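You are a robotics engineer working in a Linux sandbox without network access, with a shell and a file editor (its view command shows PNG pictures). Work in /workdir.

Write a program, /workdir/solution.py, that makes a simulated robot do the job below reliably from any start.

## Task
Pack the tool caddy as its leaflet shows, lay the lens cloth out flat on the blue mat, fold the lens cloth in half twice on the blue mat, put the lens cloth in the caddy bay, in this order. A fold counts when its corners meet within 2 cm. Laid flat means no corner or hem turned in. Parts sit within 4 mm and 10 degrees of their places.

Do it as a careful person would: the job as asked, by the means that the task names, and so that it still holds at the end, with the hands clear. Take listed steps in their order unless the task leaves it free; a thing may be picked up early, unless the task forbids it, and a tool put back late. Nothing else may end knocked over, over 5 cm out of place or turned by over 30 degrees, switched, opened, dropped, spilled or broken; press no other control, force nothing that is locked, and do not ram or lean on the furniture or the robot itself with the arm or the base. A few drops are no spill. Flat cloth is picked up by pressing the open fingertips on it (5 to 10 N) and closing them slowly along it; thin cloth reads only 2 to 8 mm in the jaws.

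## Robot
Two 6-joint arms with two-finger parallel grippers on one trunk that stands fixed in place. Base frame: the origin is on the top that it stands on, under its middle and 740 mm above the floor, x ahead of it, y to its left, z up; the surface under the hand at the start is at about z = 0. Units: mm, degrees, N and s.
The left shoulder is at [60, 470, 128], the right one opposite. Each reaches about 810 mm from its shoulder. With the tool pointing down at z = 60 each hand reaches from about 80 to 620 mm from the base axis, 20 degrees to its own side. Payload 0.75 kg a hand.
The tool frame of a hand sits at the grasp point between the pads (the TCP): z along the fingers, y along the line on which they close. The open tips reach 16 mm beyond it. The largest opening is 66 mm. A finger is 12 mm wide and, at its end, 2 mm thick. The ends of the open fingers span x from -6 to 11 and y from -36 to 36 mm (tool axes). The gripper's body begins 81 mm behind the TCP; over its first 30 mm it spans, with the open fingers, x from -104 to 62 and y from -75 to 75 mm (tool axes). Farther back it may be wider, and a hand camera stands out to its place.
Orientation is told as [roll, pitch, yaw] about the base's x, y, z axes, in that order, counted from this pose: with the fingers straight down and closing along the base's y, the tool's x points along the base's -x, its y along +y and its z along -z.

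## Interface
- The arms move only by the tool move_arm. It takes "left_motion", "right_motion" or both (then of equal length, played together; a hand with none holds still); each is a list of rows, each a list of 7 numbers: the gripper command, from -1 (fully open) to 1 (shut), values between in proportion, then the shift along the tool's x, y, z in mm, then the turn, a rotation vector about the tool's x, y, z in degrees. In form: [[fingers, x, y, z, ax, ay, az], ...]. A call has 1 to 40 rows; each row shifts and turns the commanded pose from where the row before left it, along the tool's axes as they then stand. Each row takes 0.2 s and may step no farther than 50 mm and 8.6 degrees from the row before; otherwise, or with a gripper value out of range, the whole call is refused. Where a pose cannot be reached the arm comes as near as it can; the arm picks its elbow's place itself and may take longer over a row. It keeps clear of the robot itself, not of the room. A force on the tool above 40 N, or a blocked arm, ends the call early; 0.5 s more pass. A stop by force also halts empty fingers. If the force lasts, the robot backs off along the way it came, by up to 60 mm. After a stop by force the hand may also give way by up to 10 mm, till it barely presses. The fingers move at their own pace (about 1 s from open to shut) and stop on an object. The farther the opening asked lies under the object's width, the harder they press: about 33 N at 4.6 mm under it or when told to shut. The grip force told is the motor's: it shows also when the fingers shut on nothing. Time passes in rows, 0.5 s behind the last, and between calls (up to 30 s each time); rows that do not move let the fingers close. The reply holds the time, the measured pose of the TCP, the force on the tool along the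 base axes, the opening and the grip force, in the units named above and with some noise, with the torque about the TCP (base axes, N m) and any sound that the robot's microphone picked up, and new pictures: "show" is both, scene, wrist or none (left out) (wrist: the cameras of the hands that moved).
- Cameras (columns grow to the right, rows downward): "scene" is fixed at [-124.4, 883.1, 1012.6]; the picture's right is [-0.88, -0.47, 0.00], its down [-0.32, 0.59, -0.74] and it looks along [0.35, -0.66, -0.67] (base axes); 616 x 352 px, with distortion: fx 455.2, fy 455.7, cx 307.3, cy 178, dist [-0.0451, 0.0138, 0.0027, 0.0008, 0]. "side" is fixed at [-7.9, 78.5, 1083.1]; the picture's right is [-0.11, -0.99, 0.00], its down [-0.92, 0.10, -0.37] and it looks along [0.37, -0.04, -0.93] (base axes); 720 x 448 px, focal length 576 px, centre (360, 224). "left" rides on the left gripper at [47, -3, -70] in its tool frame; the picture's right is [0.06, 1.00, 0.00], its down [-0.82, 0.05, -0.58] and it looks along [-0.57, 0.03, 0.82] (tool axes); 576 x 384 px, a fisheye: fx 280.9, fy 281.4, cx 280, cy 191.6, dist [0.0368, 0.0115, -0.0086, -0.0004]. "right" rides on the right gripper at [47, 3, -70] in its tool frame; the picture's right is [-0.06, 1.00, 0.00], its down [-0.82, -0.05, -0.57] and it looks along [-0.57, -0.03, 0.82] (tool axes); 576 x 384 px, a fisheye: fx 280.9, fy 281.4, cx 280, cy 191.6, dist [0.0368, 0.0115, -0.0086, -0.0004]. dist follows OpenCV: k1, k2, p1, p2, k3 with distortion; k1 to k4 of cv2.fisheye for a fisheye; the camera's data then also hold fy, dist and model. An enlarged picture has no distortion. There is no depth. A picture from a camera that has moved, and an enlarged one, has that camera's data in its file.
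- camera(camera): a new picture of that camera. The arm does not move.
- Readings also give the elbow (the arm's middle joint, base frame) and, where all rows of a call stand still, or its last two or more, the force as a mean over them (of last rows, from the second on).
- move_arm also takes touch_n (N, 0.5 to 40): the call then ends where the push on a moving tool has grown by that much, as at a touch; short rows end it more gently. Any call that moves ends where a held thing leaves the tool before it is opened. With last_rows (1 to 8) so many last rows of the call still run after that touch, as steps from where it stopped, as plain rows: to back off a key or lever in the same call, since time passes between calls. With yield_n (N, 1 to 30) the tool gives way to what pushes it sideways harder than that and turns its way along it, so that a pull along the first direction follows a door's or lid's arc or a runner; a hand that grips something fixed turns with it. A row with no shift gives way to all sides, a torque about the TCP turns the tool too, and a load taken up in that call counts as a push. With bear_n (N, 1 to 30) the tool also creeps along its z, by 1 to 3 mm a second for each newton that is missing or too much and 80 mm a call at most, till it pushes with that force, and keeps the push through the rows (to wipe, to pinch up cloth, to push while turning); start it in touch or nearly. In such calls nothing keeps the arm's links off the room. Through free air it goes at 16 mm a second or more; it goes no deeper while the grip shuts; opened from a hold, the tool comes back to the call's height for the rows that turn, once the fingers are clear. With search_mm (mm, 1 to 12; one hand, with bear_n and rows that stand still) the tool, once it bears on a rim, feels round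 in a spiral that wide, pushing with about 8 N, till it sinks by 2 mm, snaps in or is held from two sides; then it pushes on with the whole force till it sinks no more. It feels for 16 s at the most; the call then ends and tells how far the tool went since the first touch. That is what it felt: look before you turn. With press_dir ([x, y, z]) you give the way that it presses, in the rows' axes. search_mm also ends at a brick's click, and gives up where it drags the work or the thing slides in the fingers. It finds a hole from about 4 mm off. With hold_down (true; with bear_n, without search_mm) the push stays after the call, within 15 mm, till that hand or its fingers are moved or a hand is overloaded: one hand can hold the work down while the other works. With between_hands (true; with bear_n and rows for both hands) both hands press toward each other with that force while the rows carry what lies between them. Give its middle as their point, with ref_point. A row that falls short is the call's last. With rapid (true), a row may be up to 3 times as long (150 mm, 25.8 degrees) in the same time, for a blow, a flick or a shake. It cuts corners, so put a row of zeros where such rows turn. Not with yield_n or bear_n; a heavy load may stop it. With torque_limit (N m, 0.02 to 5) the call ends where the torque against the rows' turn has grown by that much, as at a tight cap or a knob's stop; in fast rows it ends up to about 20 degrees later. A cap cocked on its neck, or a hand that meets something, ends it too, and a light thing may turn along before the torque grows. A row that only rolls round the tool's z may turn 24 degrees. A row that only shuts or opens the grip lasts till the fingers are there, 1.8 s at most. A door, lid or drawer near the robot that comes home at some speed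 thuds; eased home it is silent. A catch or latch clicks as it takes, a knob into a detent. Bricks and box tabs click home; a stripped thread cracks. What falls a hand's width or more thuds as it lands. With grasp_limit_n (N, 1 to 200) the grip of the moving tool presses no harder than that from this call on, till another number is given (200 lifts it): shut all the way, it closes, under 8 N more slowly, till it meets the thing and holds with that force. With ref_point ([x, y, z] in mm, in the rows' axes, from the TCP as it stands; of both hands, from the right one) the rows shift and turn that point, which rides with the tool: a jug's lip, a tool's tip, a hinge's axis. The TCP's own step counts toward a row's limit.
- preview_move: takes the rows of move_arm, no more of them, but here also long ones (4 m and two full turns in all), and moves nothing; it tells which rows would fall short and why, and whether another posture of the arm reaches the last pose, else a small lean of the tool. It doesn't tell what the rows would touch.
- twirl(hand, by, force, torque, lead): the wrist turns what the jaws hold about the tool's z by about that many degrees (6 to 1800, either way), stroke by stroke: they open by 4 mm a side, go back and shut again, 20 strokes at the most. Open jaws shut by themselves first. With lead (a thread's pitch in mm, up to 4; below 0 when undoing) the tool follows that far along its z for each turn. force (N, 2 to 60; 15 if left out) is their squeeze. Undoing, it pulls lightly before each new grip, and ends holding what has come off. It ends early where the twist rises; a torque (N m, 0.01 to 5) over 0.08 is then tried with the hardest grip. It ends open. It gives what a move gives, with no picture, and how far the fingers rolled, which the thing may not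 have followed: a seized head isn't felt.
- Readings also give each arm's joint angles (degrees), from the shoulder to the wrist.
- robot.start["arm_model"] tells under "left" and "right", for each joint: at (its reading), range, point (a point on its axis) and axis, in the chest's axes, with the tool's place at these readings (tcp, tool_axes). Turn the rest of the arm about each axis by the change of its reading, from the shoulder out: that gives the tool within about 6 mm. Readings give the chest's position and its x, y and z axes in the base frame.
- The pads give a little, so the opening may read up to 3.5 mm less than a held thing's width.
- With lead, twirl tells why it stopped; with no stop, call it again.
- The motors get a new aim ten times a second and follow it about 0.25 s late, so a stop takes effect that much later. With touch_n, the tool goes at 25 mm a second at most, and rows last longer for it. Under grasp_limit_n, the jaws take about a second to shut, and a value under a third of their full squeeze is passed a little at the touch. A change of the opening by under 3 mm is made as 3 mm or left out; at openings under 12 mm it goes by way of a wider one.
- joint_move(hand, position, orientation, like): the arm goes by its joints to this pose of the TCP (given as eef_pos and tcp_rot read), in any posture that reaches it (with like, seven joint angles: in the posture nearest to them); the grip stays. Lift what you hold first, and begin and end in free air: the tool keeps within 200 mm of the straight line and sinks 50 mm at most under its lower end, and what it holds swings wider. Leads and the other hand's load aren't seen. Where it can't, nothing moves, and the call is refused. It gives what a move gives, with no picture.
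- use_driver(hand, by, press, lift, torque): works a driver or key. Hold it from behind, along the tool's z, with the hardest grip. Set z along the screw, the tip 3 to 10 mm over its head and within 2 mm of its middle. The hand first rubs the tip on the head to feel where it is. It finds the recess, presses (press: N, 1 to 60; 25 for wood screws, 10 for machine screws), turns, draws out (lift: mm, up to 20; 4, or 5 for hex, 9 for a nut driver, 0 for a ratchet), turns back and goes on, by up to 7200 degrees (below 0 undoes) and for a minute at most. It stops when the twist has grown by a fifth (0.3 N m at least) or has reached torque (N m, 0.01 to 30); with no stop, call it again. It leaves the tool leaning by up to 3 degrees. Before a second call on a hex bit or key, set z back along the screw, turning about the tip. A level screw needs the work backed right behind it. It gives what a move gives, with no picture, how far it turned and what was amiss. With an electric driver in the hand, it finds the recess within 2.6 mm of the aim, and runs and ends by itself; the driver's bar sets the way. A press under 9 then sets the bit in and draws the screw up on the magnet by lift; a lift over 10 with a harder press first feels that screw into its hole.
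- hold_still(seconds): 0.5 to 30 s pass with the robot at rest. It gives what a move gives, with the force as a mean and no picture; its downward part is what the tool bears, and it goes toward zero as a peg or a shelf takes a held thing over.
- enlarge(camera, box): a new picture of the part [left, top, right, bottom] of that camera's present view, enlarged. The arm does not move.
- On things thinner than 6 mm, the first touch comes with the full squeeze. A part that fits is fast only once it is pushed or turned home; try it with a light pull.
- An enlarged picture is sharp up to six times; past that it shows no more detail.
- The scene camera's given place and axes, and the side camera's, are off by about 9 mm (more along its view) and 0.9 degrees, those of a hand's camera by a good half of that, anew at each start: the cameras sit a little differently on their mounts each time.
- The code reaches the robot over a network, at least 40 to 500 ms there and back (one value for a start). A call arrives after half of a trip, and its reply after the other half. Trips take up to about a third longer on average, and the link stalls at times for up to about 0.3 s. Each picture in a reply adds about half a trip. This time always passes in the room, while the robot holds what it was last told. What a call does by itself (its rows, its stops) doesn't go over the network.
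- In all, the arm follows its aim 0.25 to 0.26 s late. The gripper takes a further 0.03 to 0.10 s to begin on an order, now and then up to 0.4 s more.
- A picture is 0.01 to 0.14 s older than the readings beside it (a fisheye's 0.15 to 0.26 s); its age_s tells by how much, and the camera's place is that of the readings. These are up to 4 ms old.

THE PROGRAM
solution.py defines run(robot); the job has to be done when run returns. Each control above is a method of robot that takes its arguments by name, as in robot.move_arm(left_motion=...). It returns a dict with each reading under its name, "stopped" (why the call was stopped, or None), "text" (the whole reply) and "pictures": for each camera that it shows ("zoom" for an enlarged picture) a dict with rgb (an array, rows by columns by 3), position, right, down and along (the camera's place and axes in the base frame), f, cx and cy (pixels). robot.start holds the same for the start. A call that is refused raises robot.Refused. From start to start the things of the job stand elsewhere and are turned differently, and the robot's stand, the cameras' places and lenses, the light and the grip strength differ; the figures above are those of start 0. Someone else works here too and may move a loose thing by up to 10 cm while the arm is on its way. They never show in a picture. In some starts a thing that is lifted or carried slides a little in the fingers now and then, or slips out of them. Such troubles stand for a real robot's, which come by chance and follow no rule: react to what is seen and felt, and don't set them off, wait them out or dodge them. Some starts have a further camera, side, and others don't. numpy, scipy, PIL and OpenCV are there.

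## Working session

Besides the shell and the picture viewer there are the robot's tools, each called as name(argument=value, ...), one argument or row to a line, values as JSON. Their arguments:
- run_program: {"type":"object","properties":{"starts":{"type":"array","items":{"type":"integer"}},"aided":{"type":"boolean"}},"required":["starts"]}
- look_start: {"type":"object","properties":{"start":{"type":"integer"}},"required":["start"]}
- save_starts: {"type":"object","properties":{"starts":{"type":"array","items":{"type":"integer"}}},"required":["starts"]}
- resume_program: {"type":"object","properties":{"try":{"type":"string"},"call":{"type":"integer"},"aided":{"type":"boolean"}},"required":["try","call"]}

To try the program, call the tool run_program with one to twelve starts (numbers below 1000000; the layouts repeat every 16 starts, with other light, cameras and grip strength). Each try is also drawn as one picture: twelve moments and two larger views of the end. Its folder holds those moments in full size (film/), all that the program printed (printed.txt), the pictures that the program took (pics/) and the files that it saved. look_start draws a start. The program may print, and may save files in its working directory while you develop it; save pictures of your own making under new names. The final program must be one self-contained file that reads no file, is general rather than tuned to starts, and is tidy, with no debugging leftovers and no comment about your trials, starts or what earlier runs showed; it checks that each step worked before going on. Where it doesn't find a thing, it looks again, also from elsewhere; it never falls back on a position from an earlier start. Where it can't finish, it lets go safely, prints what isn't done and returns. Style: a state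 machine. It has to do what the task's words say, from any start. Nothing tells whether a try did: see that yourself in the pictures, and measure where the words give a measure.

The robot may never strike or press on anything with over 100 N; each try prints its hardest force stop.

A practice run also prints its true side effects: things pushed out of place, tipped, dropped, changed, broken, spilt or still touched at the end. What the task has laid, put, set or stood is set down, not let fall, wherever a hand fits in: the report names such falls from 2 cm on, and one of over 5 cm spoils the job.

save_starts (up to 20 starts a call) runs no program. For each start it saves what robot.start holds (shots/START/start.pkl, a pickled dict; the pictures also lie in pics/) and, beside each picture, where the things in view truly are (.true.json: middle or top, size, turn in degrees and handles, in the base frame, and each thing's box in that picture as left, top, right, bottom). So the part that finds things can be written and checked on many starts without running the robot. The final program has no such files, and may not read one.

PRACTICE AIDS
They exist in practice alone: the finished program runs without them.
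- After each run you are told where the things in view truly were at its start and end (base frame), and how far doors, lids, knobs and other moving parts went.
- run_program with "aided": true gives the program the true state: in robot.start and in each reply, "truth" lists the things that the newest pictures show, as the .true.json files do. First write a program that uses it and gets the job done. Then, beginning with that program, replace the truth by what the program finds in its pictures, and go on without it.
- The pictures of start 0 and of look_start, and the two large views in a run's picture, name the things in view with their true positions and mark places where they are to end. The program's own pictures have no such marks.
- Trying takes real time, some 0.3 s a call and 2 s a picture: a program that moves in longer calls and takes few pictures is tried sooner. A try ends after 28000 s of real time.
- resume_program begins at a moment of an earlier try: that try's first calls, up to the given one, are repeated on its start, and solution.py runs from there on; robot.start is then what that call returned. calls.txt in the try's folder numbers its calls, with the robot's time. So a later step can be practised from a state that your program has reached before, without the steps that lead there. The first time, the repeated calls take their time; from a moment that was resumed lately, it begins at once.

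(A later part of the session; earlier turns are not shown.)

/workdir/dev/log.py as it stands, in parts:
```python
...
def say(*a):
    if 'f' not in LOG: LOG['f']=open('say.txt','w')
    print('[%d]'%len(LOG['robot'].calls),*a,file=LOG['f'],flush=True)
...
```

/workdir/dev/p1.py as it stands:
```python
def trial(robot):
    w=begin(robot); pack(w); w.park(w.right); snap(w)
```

```bash
cd /workdir
sed -n 1,26p runs/018_start7/say.txt | cut -c1-170; echo; grep -h -A12 'choose multimeter' runs/018_start14/say.txt | cut -c1-150 | head -8; grep -n 'seen' runs/018_start14/say.txt | cut -c1-100 | sed -n '1,8p;14,24p'; echo; grep -A22 'choose multimeter' runs/018_start2/say.txt | cut -c1-170 | head -20
```

```text
[27]     seen False 0.75 0.00 0.00 0.88 0.00 0.00 0.00 0.00 0.00 0.00
[28]     seen False 0.75 0.00 0.82 0.88 0.00 0.92 0.85 0.84 0.91 0.88
[29]     seen False 0.75 0.91 0.82 0.88 0.00 0.92 0.85 0.84 0.91 0.88
[30]     seen False 0.75 0.93 0.88 0.88 0.84 0.92 0.85 0.84 0.91 0.88
[30] survey None  t=118 cpu=4.5
[30] choose black spool at [ 117.  -357.4   -0.3] yaw 60 lean 6 open 48 seat twist 9 t=118 cpu=0.6
[31]   call move_arm stopped: OUT OF REACH
[31]     seen True 0.91 0.93 0.88 0.88 0.84 0.92 0.85 0.84 0.91 0.88
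[31] approach black spool at [ 117.6 -357.7   -1.2] yaw 60 lean 6 open 48 seat twist 9 t=123 cpu=0.8
[33]   call move_arm stopped: OUT OF REACH
[33] take black spool  t=126 cpu=0.0
[36] back_off black spool  t=130 cpu=0.0
[36] choose black spool at [ 117.6 -357.7   -1.2] yaw 60 lean 6 open 48 seat twist 9 t=130 cpu=0.7
[37]   call move_arm stopped: OUT OF REACH
[37]     seen True 0.91 0.93 0.88 0.88 0.84 0.92 0.85 0.84 0.91 0.88
[37] approach black spool at [ 117.6 -357.4   -3.1] yaw 60 lean 11 open 48 seat twist 9 t=133 cpu=0.9
[39]   call move_arm stopped: OUT OF REACH
[39] take black spool  t=136 cpu=0.0
[42] back_off black spool  t=140 cpu=0.0
[42] choose black spool at [ 117.6 -357.4   -3.1] yaw 60 lean 11 open 48 seat twist 9 t=140 cpu=0.8
[43]   call move_arm stopped: OUT OF REACH
[43]     seen True 0.91 0.93 0.88 0.88 0.84 0.92 0.85 0.84 0.91 0.88
[43] approach black spool at [ 118.1 -357.3   -3.7] yaw 60 lean 5 open 48 seat twist 9 t=143 cpu=0.8
[45]   call move_arm stopped: OUT OF REACH
[45] take black spool  t=146 cpu=0.0
[48] back_off black spool  t=150 cpu=0.0

1:[27]     seen False 0.00 0.00 0.00 0.90 0.00 0.00 0.00 0.91 0.00 0.00
2:[28]     seen False 0.00 0.92 0.83 0.90 0.80 0.00 0.00 0.91 0.92 0.76
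3:[29]     seen False 0.00 0.92 0.83 0.90 0.80 0.75 0.69 0.91 0.92 0.76
4:[30]     seen False 0.76 0.92 0.88 0.90 0.80 0.75 0.91 0.91 0.92 0.76
5:[31]     seen False 0.80 0.92 0.88 0.90 0.80 0.75 0.92 0.91 0.92 0.85
6:[32]     seen False 0.80 0.93 0.88 0.90 0.82 0.91 0.93 0.91 0.92 0.85
9:[33]     seen True 0.89 0.93 0.88 0.90 0.82 0.91 0.98 0.91 0.92 0.85
25:[47]     seen True 0.94 0.88 0.90 0.82 0.91 0.98 0.91 0.92 0.85
123:[130]     seen False 0.00 0.91 0.92 0.85
124:[131]     seen False 0.00 0.91 0.92 0.85
125:[132]     seen False 0.00 0.91 0.92 0.85
126:[133]     seen False 0.00 0.91 0.92 0.85
127:[134]     seen False 0.00 0.91 0.92 0.85
128:[135]     seen False 0.00 0.91 0.92 0.87
129:[136]     seen False 0.00 0.91 0.92 0.87
130:[137]     seen False 0.00 0.91 0.92 0.87
131:[138]     seen False 0.00 0.91 0.92 0.87
132:[139]     seen False 0.00 0.91 0.92 0.87
133:[140]     seen False 0.00 0.91 0.92 0.90

[122] choose multimeter at [ 338.1 -389.8    0.4] yaw 4 lean 0 open 66 seat twist -32 t=368 cpu=0.0
[123]     seen True 0.96 0.95 0.91
[123] approach multimeter at [ 339.4 -389.5    0.2] yaw 5 lean 1 open 66 seat twist -32 t=373 cpu=0.1
[125]     settle True [ 0.7 -0.6  0.8] [0.1 0.3 0.2]
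[126]     held [0.87 0.86] in_hand [ 1.1 -0.1 21.5] [-0.01  0.01 -1.  ] open 49.0 off [  40.3 -251.2  -12.4]
[126] take multimeter  t=380 cpu=0.1
[127]     caddy (64, 1.0, array([ 0.5, -0.3, -0.1, -0. , -0. , -0. ])) bias [-0.2  0.1  0.1]
[127]     held [0.78] in_hand [ 1.  -0.1 21.6] [-0.01  0.01 -1.  ] open 49.0 off [-3.2 18.6 91.3]
[127] carry multimeter  t=387 cpu=0.7
[128]     caddy (65, 1.0, array([-0. , -0.1, -0.1, -0. ,  0. , -0. ])) bias [0. 0. 0.]
[128]     held [0.81] in_hand [ 1.1 -0.2 21.5] [-0.01  0.01 -1.  ] open 49.0 off [-0.6 -1.1 14.5]
[133]     settle False [-1.1 -0.5  0.2] [-0.  -0.1  0. ]
[133] align multimeter off [-1.1 -0.6 15.8] F [ 0.3 -1.1 -1.5] t=399 cpu=0.1
[136] insert multimeter off [0.3 1.2 5.1] F [-5.15 -4.41  9.79] t=419 cpu=0.0
[140]     caddy (120, 0.99, array([-0.1,  0.3, -0. ,  0. ,  0. , -0. ])) bias [ 0. -0.  0.]
[140] release multimeter score 0.77 [ 1.6  0.7  6.4  0.6 -8.1  0.6] t=427 cpu=0.1
[140] choose tip pack at [ 538.8 -620.5   -0.3] yaw 36 lean 0 open 44 seat twist 50 t=427 cpu=0.1
[141]     seen True 0.95 0.91
[141] approach tip pack at [ 540.  -618.6   -0.5] yaw 39 lean 0 open 44 seat twist 50 t=432 cpu=0.2
[143]     settle True [-0.1 -1.1 -0.7] [ 0.1 -0.2 -0.1]
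```

```bash
cd /workdir; ls; wc -l src/*.py dev/*.py; ls runs | tail -30
```

```text
aik.py
ba.py
ba2.py
ba3.py
build.py
calls.py
cover.py
crops.py
dev
dry10.py
dryp.py
err.py
fake.py
fing.py
fingfit.py
fric.py
fric2.py
fric3.py
fric4.py
geo.py
kin.py
lay.py
lib.py
mont.py
pdata.py
pic.py
pics
runs
shots
solution.py
src
start0
t_cal.py
tmp
tune.py
tv.py
   201 src/a_geometry.py
   216 src/b_vision.py
   443 src/c_robot.py
   231 src/d_fixtures.py
   159 src/e_parts.py
   103 src/f_workplace.py
   376 src/g_packing.py
    50 dev/cal1.py
    21 dev/cl1.py
   102 dev/cl10.py
    15 dev/cl2.py
    23 dev/cl3.py
    26 dev/cl4.py
    63 dev/cl5.py
    77 dev/cl6.py
    81 dev/cl7.py
    84 dev/cl8.py
    20 dev/cl9.py
    58 dev/cloth.py
     1 dev/layouts.py
    48 dev/log.py
     2 dev/p1.py
    28 dev/packlog.py
    80 dev/plan.py
  2508 total
015_start1
015_start3
015_start5
015_start6
015_start8
016_start8
017_start0
017_start1
017_start10
017_start11
017_start2
017_start3
017_start4
017_start5
017_start6
017_start7
017_start8
017_start9
018_start1
018_start10
018_start11
018_start12
018_start14
018_start2
018_start3
018_start4
018_start5
018_start6
018_start7
018_start9
```

```bash
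cd /workdir; cat src/a_geometry.py src/b_vision.py
```

```text
"""Packs the tool caddy, lays out and folds the lens cloth, and puts it in the caddy bay.

Lengths are in mm and angles in degrees. A pose is a 4 x 4 matrix, in the base frame unless
its name says otherwise.
"""

import copy
import itertools
from collections import Counter
from dataclasses import dataclass
from functools import cached_property

import cv2
import numpy as np
from scipy.spatial import ConvexHull
from scipy.spatial.transform import Rotation


class Failed(Exception):
    """A step cannot be finished."""


# ---------------------------------------------------------------- geometry

UP = np.array([0.0, 0.0, 1.0])
POINTING_DOWN = np.diag([-1.0, 1.0, -1.0])


def turn(vector):
    """Rotation matrix of a rotation vector."""
    return cv2.Rodrigues(np.radians(np.asarray(vector, float)))[0]


def turn_vector(matrix):
    """Rotation vector of a rotation matrix or of a pose."""
    return Rotation.from_matrix(matrix[:3, :3]).as_rotvec(degrees=True)


def about_y(angle):
    c, s = np.cos(np.radians(angle)), np.sin(np.radians(angle))
    return np.array([[c, 0.0, s], [0.0, 1.0, 0.0], [-s, 0.0, c]])


def about_z(angle):
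    c, s = np.cos(np.radians(angle)), np.sin(np.radians(angle))
    return np.array([[c, -s, 0.0], [s, c, 0.0], [0.0, 0.0, 1.0]])


def frame(position=(0, 0, 0), rotation=None):
    pose = np.eye(4)
    pose[:3, 3] = position
    if rotation is not None:
        pose[:3, :3] = rotation
    return pose


def upright(x, y, yaw=0.0, z=0.0):
    return frame((x, y, z), about_z(yaw))


def inverse(pose):
    return frame(-pose[:3, :3].T @ pose[:3, 3], pose[:3, :3].T)


def apply(pose, points):
    return np.asarray(points, float) @ pose[:3, :3].T + pose[:3, 3]


def step(six):
    """Pose of a shift and a rotation vector."""
    return frame(six[:3], turn(six[3:]))


def step_between(start, end):
    """Shift and rotation vector, in the axes of start, that lead to end."""
    change = inverse(start) @ end
    return np.r_[change[:3, 3], turn_vector(change)]


def moved(pose, shift):
    return frame(pose[:3, 3] + shift, pose[:3, :3])


def raised(pose, height):
    return moved(pose, height * UP)


def unit(vectors):
    vectors = np.asarray(vectors, float)
    return vectors / np.maximum(np.linalg.norm(vectors, axis=-1, keepdims=True), 1e-9)


def heading(vector):
    return np.degrees(np.arctan2(vector[1], vector[0]))


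def yaw_of(pose):
    return heading(pose[:3, 0])


def tilt_of(pose):
    return np.degrees(np.arccos(np.clip(pose[2, 2], -1, 1)))


def wrap(angle, period=360.0):
    return (angle + period / 2) % period - period / 2


def grid(*axes):
    """All combinations of the given values, one to a row."""
    return np.stack(np.meshgrid(*axes, indexing="ij"), -1).reshape(-1, len(axes)).astype(float)


def span(reach, spacing):
    """Evenly spaced values from -reach to reach, zero among them."""
    count = int(round(reach / spacing))
    return np.arange(-count, count + 1) * float(spacing)


def hand_pose(position, yaw, lean=(0.0, 0.0)):
    """Tool pose with the fingers down, turned by yaw, then leaning toward the vector lean."""
    return frame(position, turn((lean[1], -lean[0], 0)) @ about_z(yaw) @ POINTING_DOWN)


class Solid:
    """A convex body: its face planes, and points along its edges."""

    def __init__(self, corners, spacing=2.5):
        hull = ConvexHull(np.asarray(corners, float))
        self.corners = hull.points[hull.vertices]
        self.planes = np.unique(hull.equations.round(6), axis=0)
        normals = hull.equations[:, :3]
        samples = []
        for face, neighbours in enumerate(hull.neighbors):
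            for slot, other in enumerate(neighbours):
                if other < face or normals[face] @ normals[other] > 0.9999:
                    continue
                a, b = hull.points[np.delete(hull.simplices[face], slot)]
                count = max(1, int(np.linalg.norm(b - a) / spacing))
                for share in (np.arange(count) + 0.5) / count:
                    samples.append((a + share * (b - a), unit(b - a), normals[face], normals[other]))
        self.points, self.tangents, self.normals_a, self.normals_b = np.swapaxes(samples, 0, 1)
        self.creases = (self.normals_a * self.normals_b).sum(1) < 0.5

    def placed(self, pose):
        """The same body, carried from its own axes to a pose."""
        other, rotation = copy.copy(self), pose[:3, :3]
        other.corners, other.points = apply(pose, self.corners), apply(pose, self.points)
        other.tangents, other.normals_a, other.normals_b = (
            vectors @ rotation.T for vectors in (self.tangents, self.normals_a, self.normals_b))
        normals = self.planes[:, :3] @ rotation.T
        other.planes = np.c_[normals, self.planes[:, 3] - normals @ pose[:3, 3]]
        return other

    def edges(self, eye):
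        """Points and tangents of the outline and of the creases that face the eye."""
        sight = unit(eye - self.points)
        a, b = (sight * self.normals_a).sum(1), (sight * self.normals_b).sum(1)
        seen = (a * b < 0) | (self.creases & (np.minimum(a, b) > 0.1))
        return self.points[seen], self.tangents[seen]

    def entry(self, eye, points, margin=0.0):
        """Share of the way from the eye to each point at which the body is met, or inf."""
        depth = self.planes[:, :3] @ eye + self.planes[:, 3] - margin
        rate = (points - eye) @ self.planes[:, :3].T
        share = -depth / np.where(np.abs(rate) < 1e-9, 1e-9, rate)
        first = np.where(rate <= -1e-9, share, 0.0).max(1)
        last = np.where(rate > -1e-9, share, np.inf).min(1)
        return np.where(first < last, first, np.inf)

    def hides(self, eye, points, margin=0.0):
        return self.entry(eye, points, margin) < 1

    def distance(self, points):
        """Distance of points from the body, never overstated; below zero inside."""
        return (points @ self.planes[:, :3].T + self.planes[:, 3]).max(1)


def ring(radius, height, sides):
    angles = np.radians((np.arange(sides) + 0.5) * 360 / sides)
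    return np.c_[radius * np.cos(angles), radius * np.sin(angles), np.full(sides, height)]


def drum(*levels):
    """Round body through the given (radius, height) levels."""
    sides = int(6 + 2 * max(levels)[0])
    return Solid(np.vstack([ring(radius, height, sides) for radius, height in levels]))


def block(xs, ys, zs, spacing=2.5):
    return Solid(grid(xs, ys, zs), spacing)


def clearance(points, solids):
    """Least distance between any of the points and any of the solids."""
    return min((solid.distance(points).min() for solid in solids), default=np.inf)


def hidden_by(solids, eye, points, margin=1.0):
    """Which of the points lie behind any of the solids."""
    return np.any([np.zeros(len(points), bool)] + [solid.hides(eye, points, margin) for solid in solids], axis=0)


# ---------------------------------------------------------------- pictures

HUES = {"red": (338, 369), "orange": (9, 34), "yellow": (37, 68), "green": (90, 178),
        "blue": (195, 243), "purple": (250, 300)}


def sample(image, pixels):
    """Bilinear values of an image at an array of (column, row) places."""
    pixels = np.asarray(pixels, np.float32)
    flat = pixels.reshape(-1, 2)
    width = 1024
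    flat = np.vstack([flat, np.zeros((width - len(flat) % width, 2), np.float32)])
    values = cv2.remap(image, flat.reshape(-1, width, 2), None, cv2.INTER_LINEAR,
                       borderMode=cv2.BORDER_REPLICATE)
    values = values.reshape((-1,) + image.shape[2:])[:pixels.size // 2]
    return values.reshape(pixels.shape[:-1] + image.shape[2:])


def ramp(values, low, high):
    return np.clip((values - low) / (high - low), 0, 1).astype(np.float32)


class Picture:
    """A hand camera's picture with the hand's state when it was taken."""

    def __init__(self, data, side, joints, opening, tool, camera):
        self.side, self.joints, self.opening = side, joints, opening
        self.tool, self.camera = tool, camera
        self.focal = np.array([data["f"], data.get("fy", data["f"])])
        self.centre = np.array([data["cx"], data["cy"]])
        self.bend = np.r_[np.asarray(data["dist"], float)[3::-1], 1.0]
        self.size = np.array(data["rgb"].shape[1::-1])
        self.rgb = self._balanced(cv2.GaussianBlur(data["rgb"].astype(np.float32), (0, 0), 0.7))
        self.contrast = 16 * np.sqrt(self.rgb)
        self.hue, self.saturation, self.value = cv2.split(cv2.cvtColor(self.rgb, cv2.COLOR_RGB2HSV))

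    @staticmethod
    def _balanced(rgb):
        """Takes out the colour cast, so that the grey top comes out grey."""
        pixels = rgb[::4, ::4].reshape(-1, 3) + 1
        pixels = pixels[(pixels.min(1) > 45) & (pixels.max(1) < 240)]
        gain = np.ones(3, np.float32)
        for limit in (0.3, 0.15):
            shown = pixels * gain
            grey = pixels[shown.min(1) > (1 - limit) * shown.max(1)]
            if len(grey) > 200:
                gain = 1 / np.median(grey / grey.mean(1, keepdims=True), axis=0)
        return rgb * gain

    @cached_property
    def colours(self):
        """How surely each pixel has each colour, from 0 to 1."""
        vivid = ramp(self.saturation, 0.18, 0.32) * ramp(self.value, 18, 34)
        maps = {name: vivid * ramp((high - low) / 2 - np.abs(wrap(self.hue - (low + high) / 2)), -2, 2)
                for name, (low, high) in HUES.items()}
        maps["plain"] = 1 - ramp(self.saturation, 0.28, 0.42) * ramp(self.value, 18, 34)
        shade = self.value / self._ground(1 - vivid)
        maps["dark"] = ramp(shade, 0.76, 0.58) * maps["plain"]
        maps["light"] = ramp(shade, 1.05, 1.3) * maps["plain"]
        return maps

    def _ground(self, grey):
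        """Brightness that the bare top has about each pixel."""
        value, grey = self.value[::4, ::4], grey[::4, ::4]
        ground = np.quantile(value[grey >= np.median(grey)], 0.65)
        for _ in range(4):
            weight = 1e-3 + grey * (value > 0.72 * ground) * (value < 1.3 * ground)
            ground = blurred(weight * value, 8) / blurred(weight, 8)
        return cv2.resize(ground + 1, self.value.shape[::-1])

    def pixels(self, local):
        """Pixels of points given in the camera's axes."""
        radius = np.hypot(local[..., 0], local[..., 1]) + 1e-9
        angle = np.minimum(np.arctan2(radius, local[..., 2]), 1.5)
        stretch = angle * np.polyval(self.bend, angle ** 2) / radius
        return local[..., :2] * stretch[..., None] * self.focal + self.centre

    def project(self, points):
        return self.pixels(apply(inverse(self.camera), points))

    def on_plane(self, pixels, height):
        """Places at the given height that the pixels show."""
        offset = (np.asarray(pixels, float) - self.centre) / self.focal
        radius = np.linalg.norm(offset, axis=-1, keepdims=True) + 1e-9
        angle = radius.copy()
        for _ in range(4):
            angle = radius / np.polyval(self.bend, angle ** 2)
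        rays = np.concatenate([offset / radius * np.sin(angle), np.cos(angle)], -1)
        rays = rays @ self.camera[:3, :3].T
        eye = self.camera[:3, 3]
        return eye + rays * (height - eye[2]) / np.minimum(rays[..., 2:], -0.05)

    def within(self, pixels, border=4):
        inside = (pixels > border).all(-1) & (pixels < self.size - 1 - border).all(-1)
        return inside & (np.linalg.norm((pixels - self.centre) / self.focal, axis=-1) < 1.08)

    def shows(self, points, margin=2.5):
        """Whether points are in the picture and not behind the hand's own fingers."""
        points = np.asarray(points, float)
        seen = self.within(self.project(points))
        to_tool = inverse(self.tool)
        eye, local = apply(to_tool, self.camera[:3, 3]), apply(to_tool, points[seen])
        free = np.ones(len(local), bool)
        for sign in (-1, 1):
            flip, shift = np.array([1, sign, 1]), np.array([0, self.opening / 2, 0])
            for solid in FINGER:
                free &= ~solid.hides(eye * flip - shift, local * flip - shift, margin)
        seen[seen] = free
        return seen

    def find_edges(self, pixels, normals, reach):
        """Distance along each normal to the likeliest edge within reach, and its strength."""
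        offsets = span(reach + 1.5, 0.5)
        line = pixels[:, None] + offsets[:, None] * normals[:, None]
        along = 1.2 * normals[:, None, ::-1] * (-1, 1)
        profile = sum(sample(self.contrast, line + k * along) for k in (-1, 0, 1)) / 3
        slope = np.linalg.norm(profile[:, 4:] - profile[:, :-4], axis=2)
        before, here, after = slope[:, :-2], slope[:, 1:-1], slope[:, 2:]
        offsets = offsets[3:-3]
        merit = np.sqrt(here) * np.exp(-0.5 * (offsets / (0.7 * reach)) ** 2)
        merit *= (here > before) & (here >= after)
        pick = np.arange(len(pixels)), merit.argmax(1)
        curve = np.minimum(before[pick] - 2 * here[pick] + after[pick], -1e-6)
        fine = np.clip(0.25 * (before[pick] - after[pick]) / curve, -0.25, 0.25)
        return offsets[pick[1]] + fine, here[pick] * (merit[pick] > 0)


@dataclass
class Fit:
    pose: np.ndarray        # of the thing, with the camera where it is believed to be
    change: np.ndarray      # from the expected pose, in the thing's own axes
    spread: np.ndarray      # covariance of that change
    matches: int            # edge points that lie on the model
    share: float            # their share of the points that were in view


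def fit_edges(picture, edges, expected, spread, start=None, reaches=(6, 4, 3, 2, 2), masked=None):
    """Aligns a model with the edges in a picture, near the pose that is expected.

    edges(eye) gives the model's visible points and tangents in its own axes; masked(points)
    tells which base-frame points cannot be seen.
    """
    change = np.zeros(6) if start is None else step_between(expected, start)
    prior = np.linalg.inv(spread)
    to_camera = inverse(picture.camera) @ expected
    information, matches, share = prior, 0, 0.0
    for reach in reaches:
        local = to_camera @ step(change)
        points, tangents = edges(inverse(local)[:3, 3])
        pixels = picture.pixels(apply(local, points))
        seen = picture.within(pixels, reach + 2)
        if masked:
            seen &= ~masked(apply(picture.camera @ local, points))
        if seen.sum() < 8:
            break
        points, pixels = points[seen], pixels[seen]
        along = picture.pixels(apply(local, points + 0.2 * tangents[seen])) - pixels
        normals = unit(along[:, ::-1] * (-1, 1))
        offsets, strength = picture.find_edges(pixels, normals, reach)
        found = pixels + offsets[:, None] * normals
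        trust = ramp(strength, 4, 14)
        worth = trust * ramp(np.linalg.norm(along, axis=1), 0, 0.2)

        def misfit(six):
            return ((picture.pixels(apply(to_camera @ step(six), points)) - found) * normals).sum(1)

        errors = misfit(change)
        slopes = np.stack([(misfit(change + 0.01 * axis) - errors) / 0.01 for axis in np.eye(6)], 1)
        for scale in (reach / 2, reach / 3, reach / 4, reach / 5):
            weights = worth / (1 + (errors / scale) ** 2) / max(1.0, reach / 2.5) ** 2
            information = prior + slopes.T @ (slopes * weights[:, None])
            update = -np.linalg.solve(information, slopes.T @ (weights * errors) + prior @ change)
            change, errors = change + update, errors + slopes @ update
        matches = int(((np.abs(errors) < 0.4 * reach) & (trust > 0.3)).sum())
        share = matches / len(errors)
    return Fit(expected @ step(change), change, np.linalg.inv(information), matches, share)


def best_pose(picture, poses, marks):
    """The pose under which marked points best cover their maps, and its mean score.

    marks is a list of (points in the thing's axes, map of the picture, weight).
    """
    local = inverse(picture.camera) @ np.asarray(poses)
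    total = np.zeros(len(local))
    for points, image, weight in marks:
        if len(points):
            seen = points @ np.swapaxes(local[:, :3, :3], 1, 2) + local[:, None, :3, 3]
            total += weight * sample(image, picture.pixels(seen)).mean(1)
    best = int(total.argmax())
    return poses[best], total[best] / sum(max(weight, 0) for _, _, weight in marks)


def steps(sixes):
    """Poses of many shifts and rotation vectors."""
    poses = np.tile(np.eye(4), (len(sixes), 1, 1))
    poses[:, :3, :3] = Rotation.from_rotvec(sixes[:, 3:], degrees=True).as_matrix()
    poses[:, :3, 3] = sixes[:, :3]
    return poses


def search(picture, pose, spread, marks, count=1500, rounds=4):
    """Looks round a pose, as far as its covariance allows, for the best cover of the marks."""
    draws = np.random.default_rng(0).standard_normal((rounds, count, 6))
    draws[:, 0] = 0
    root = np.linalg.cholesky(spread)
    score = 0.0
    for number, draw in enumerate(draws):
        pose, score = best_pose(picture, pose @ steps(draw @ root.T * 0.45 ** number), marks)
    return pose, score


def blurred(image, pixels):
    return cv2.GaussianBlur(image, (0, 0), pixels)
```

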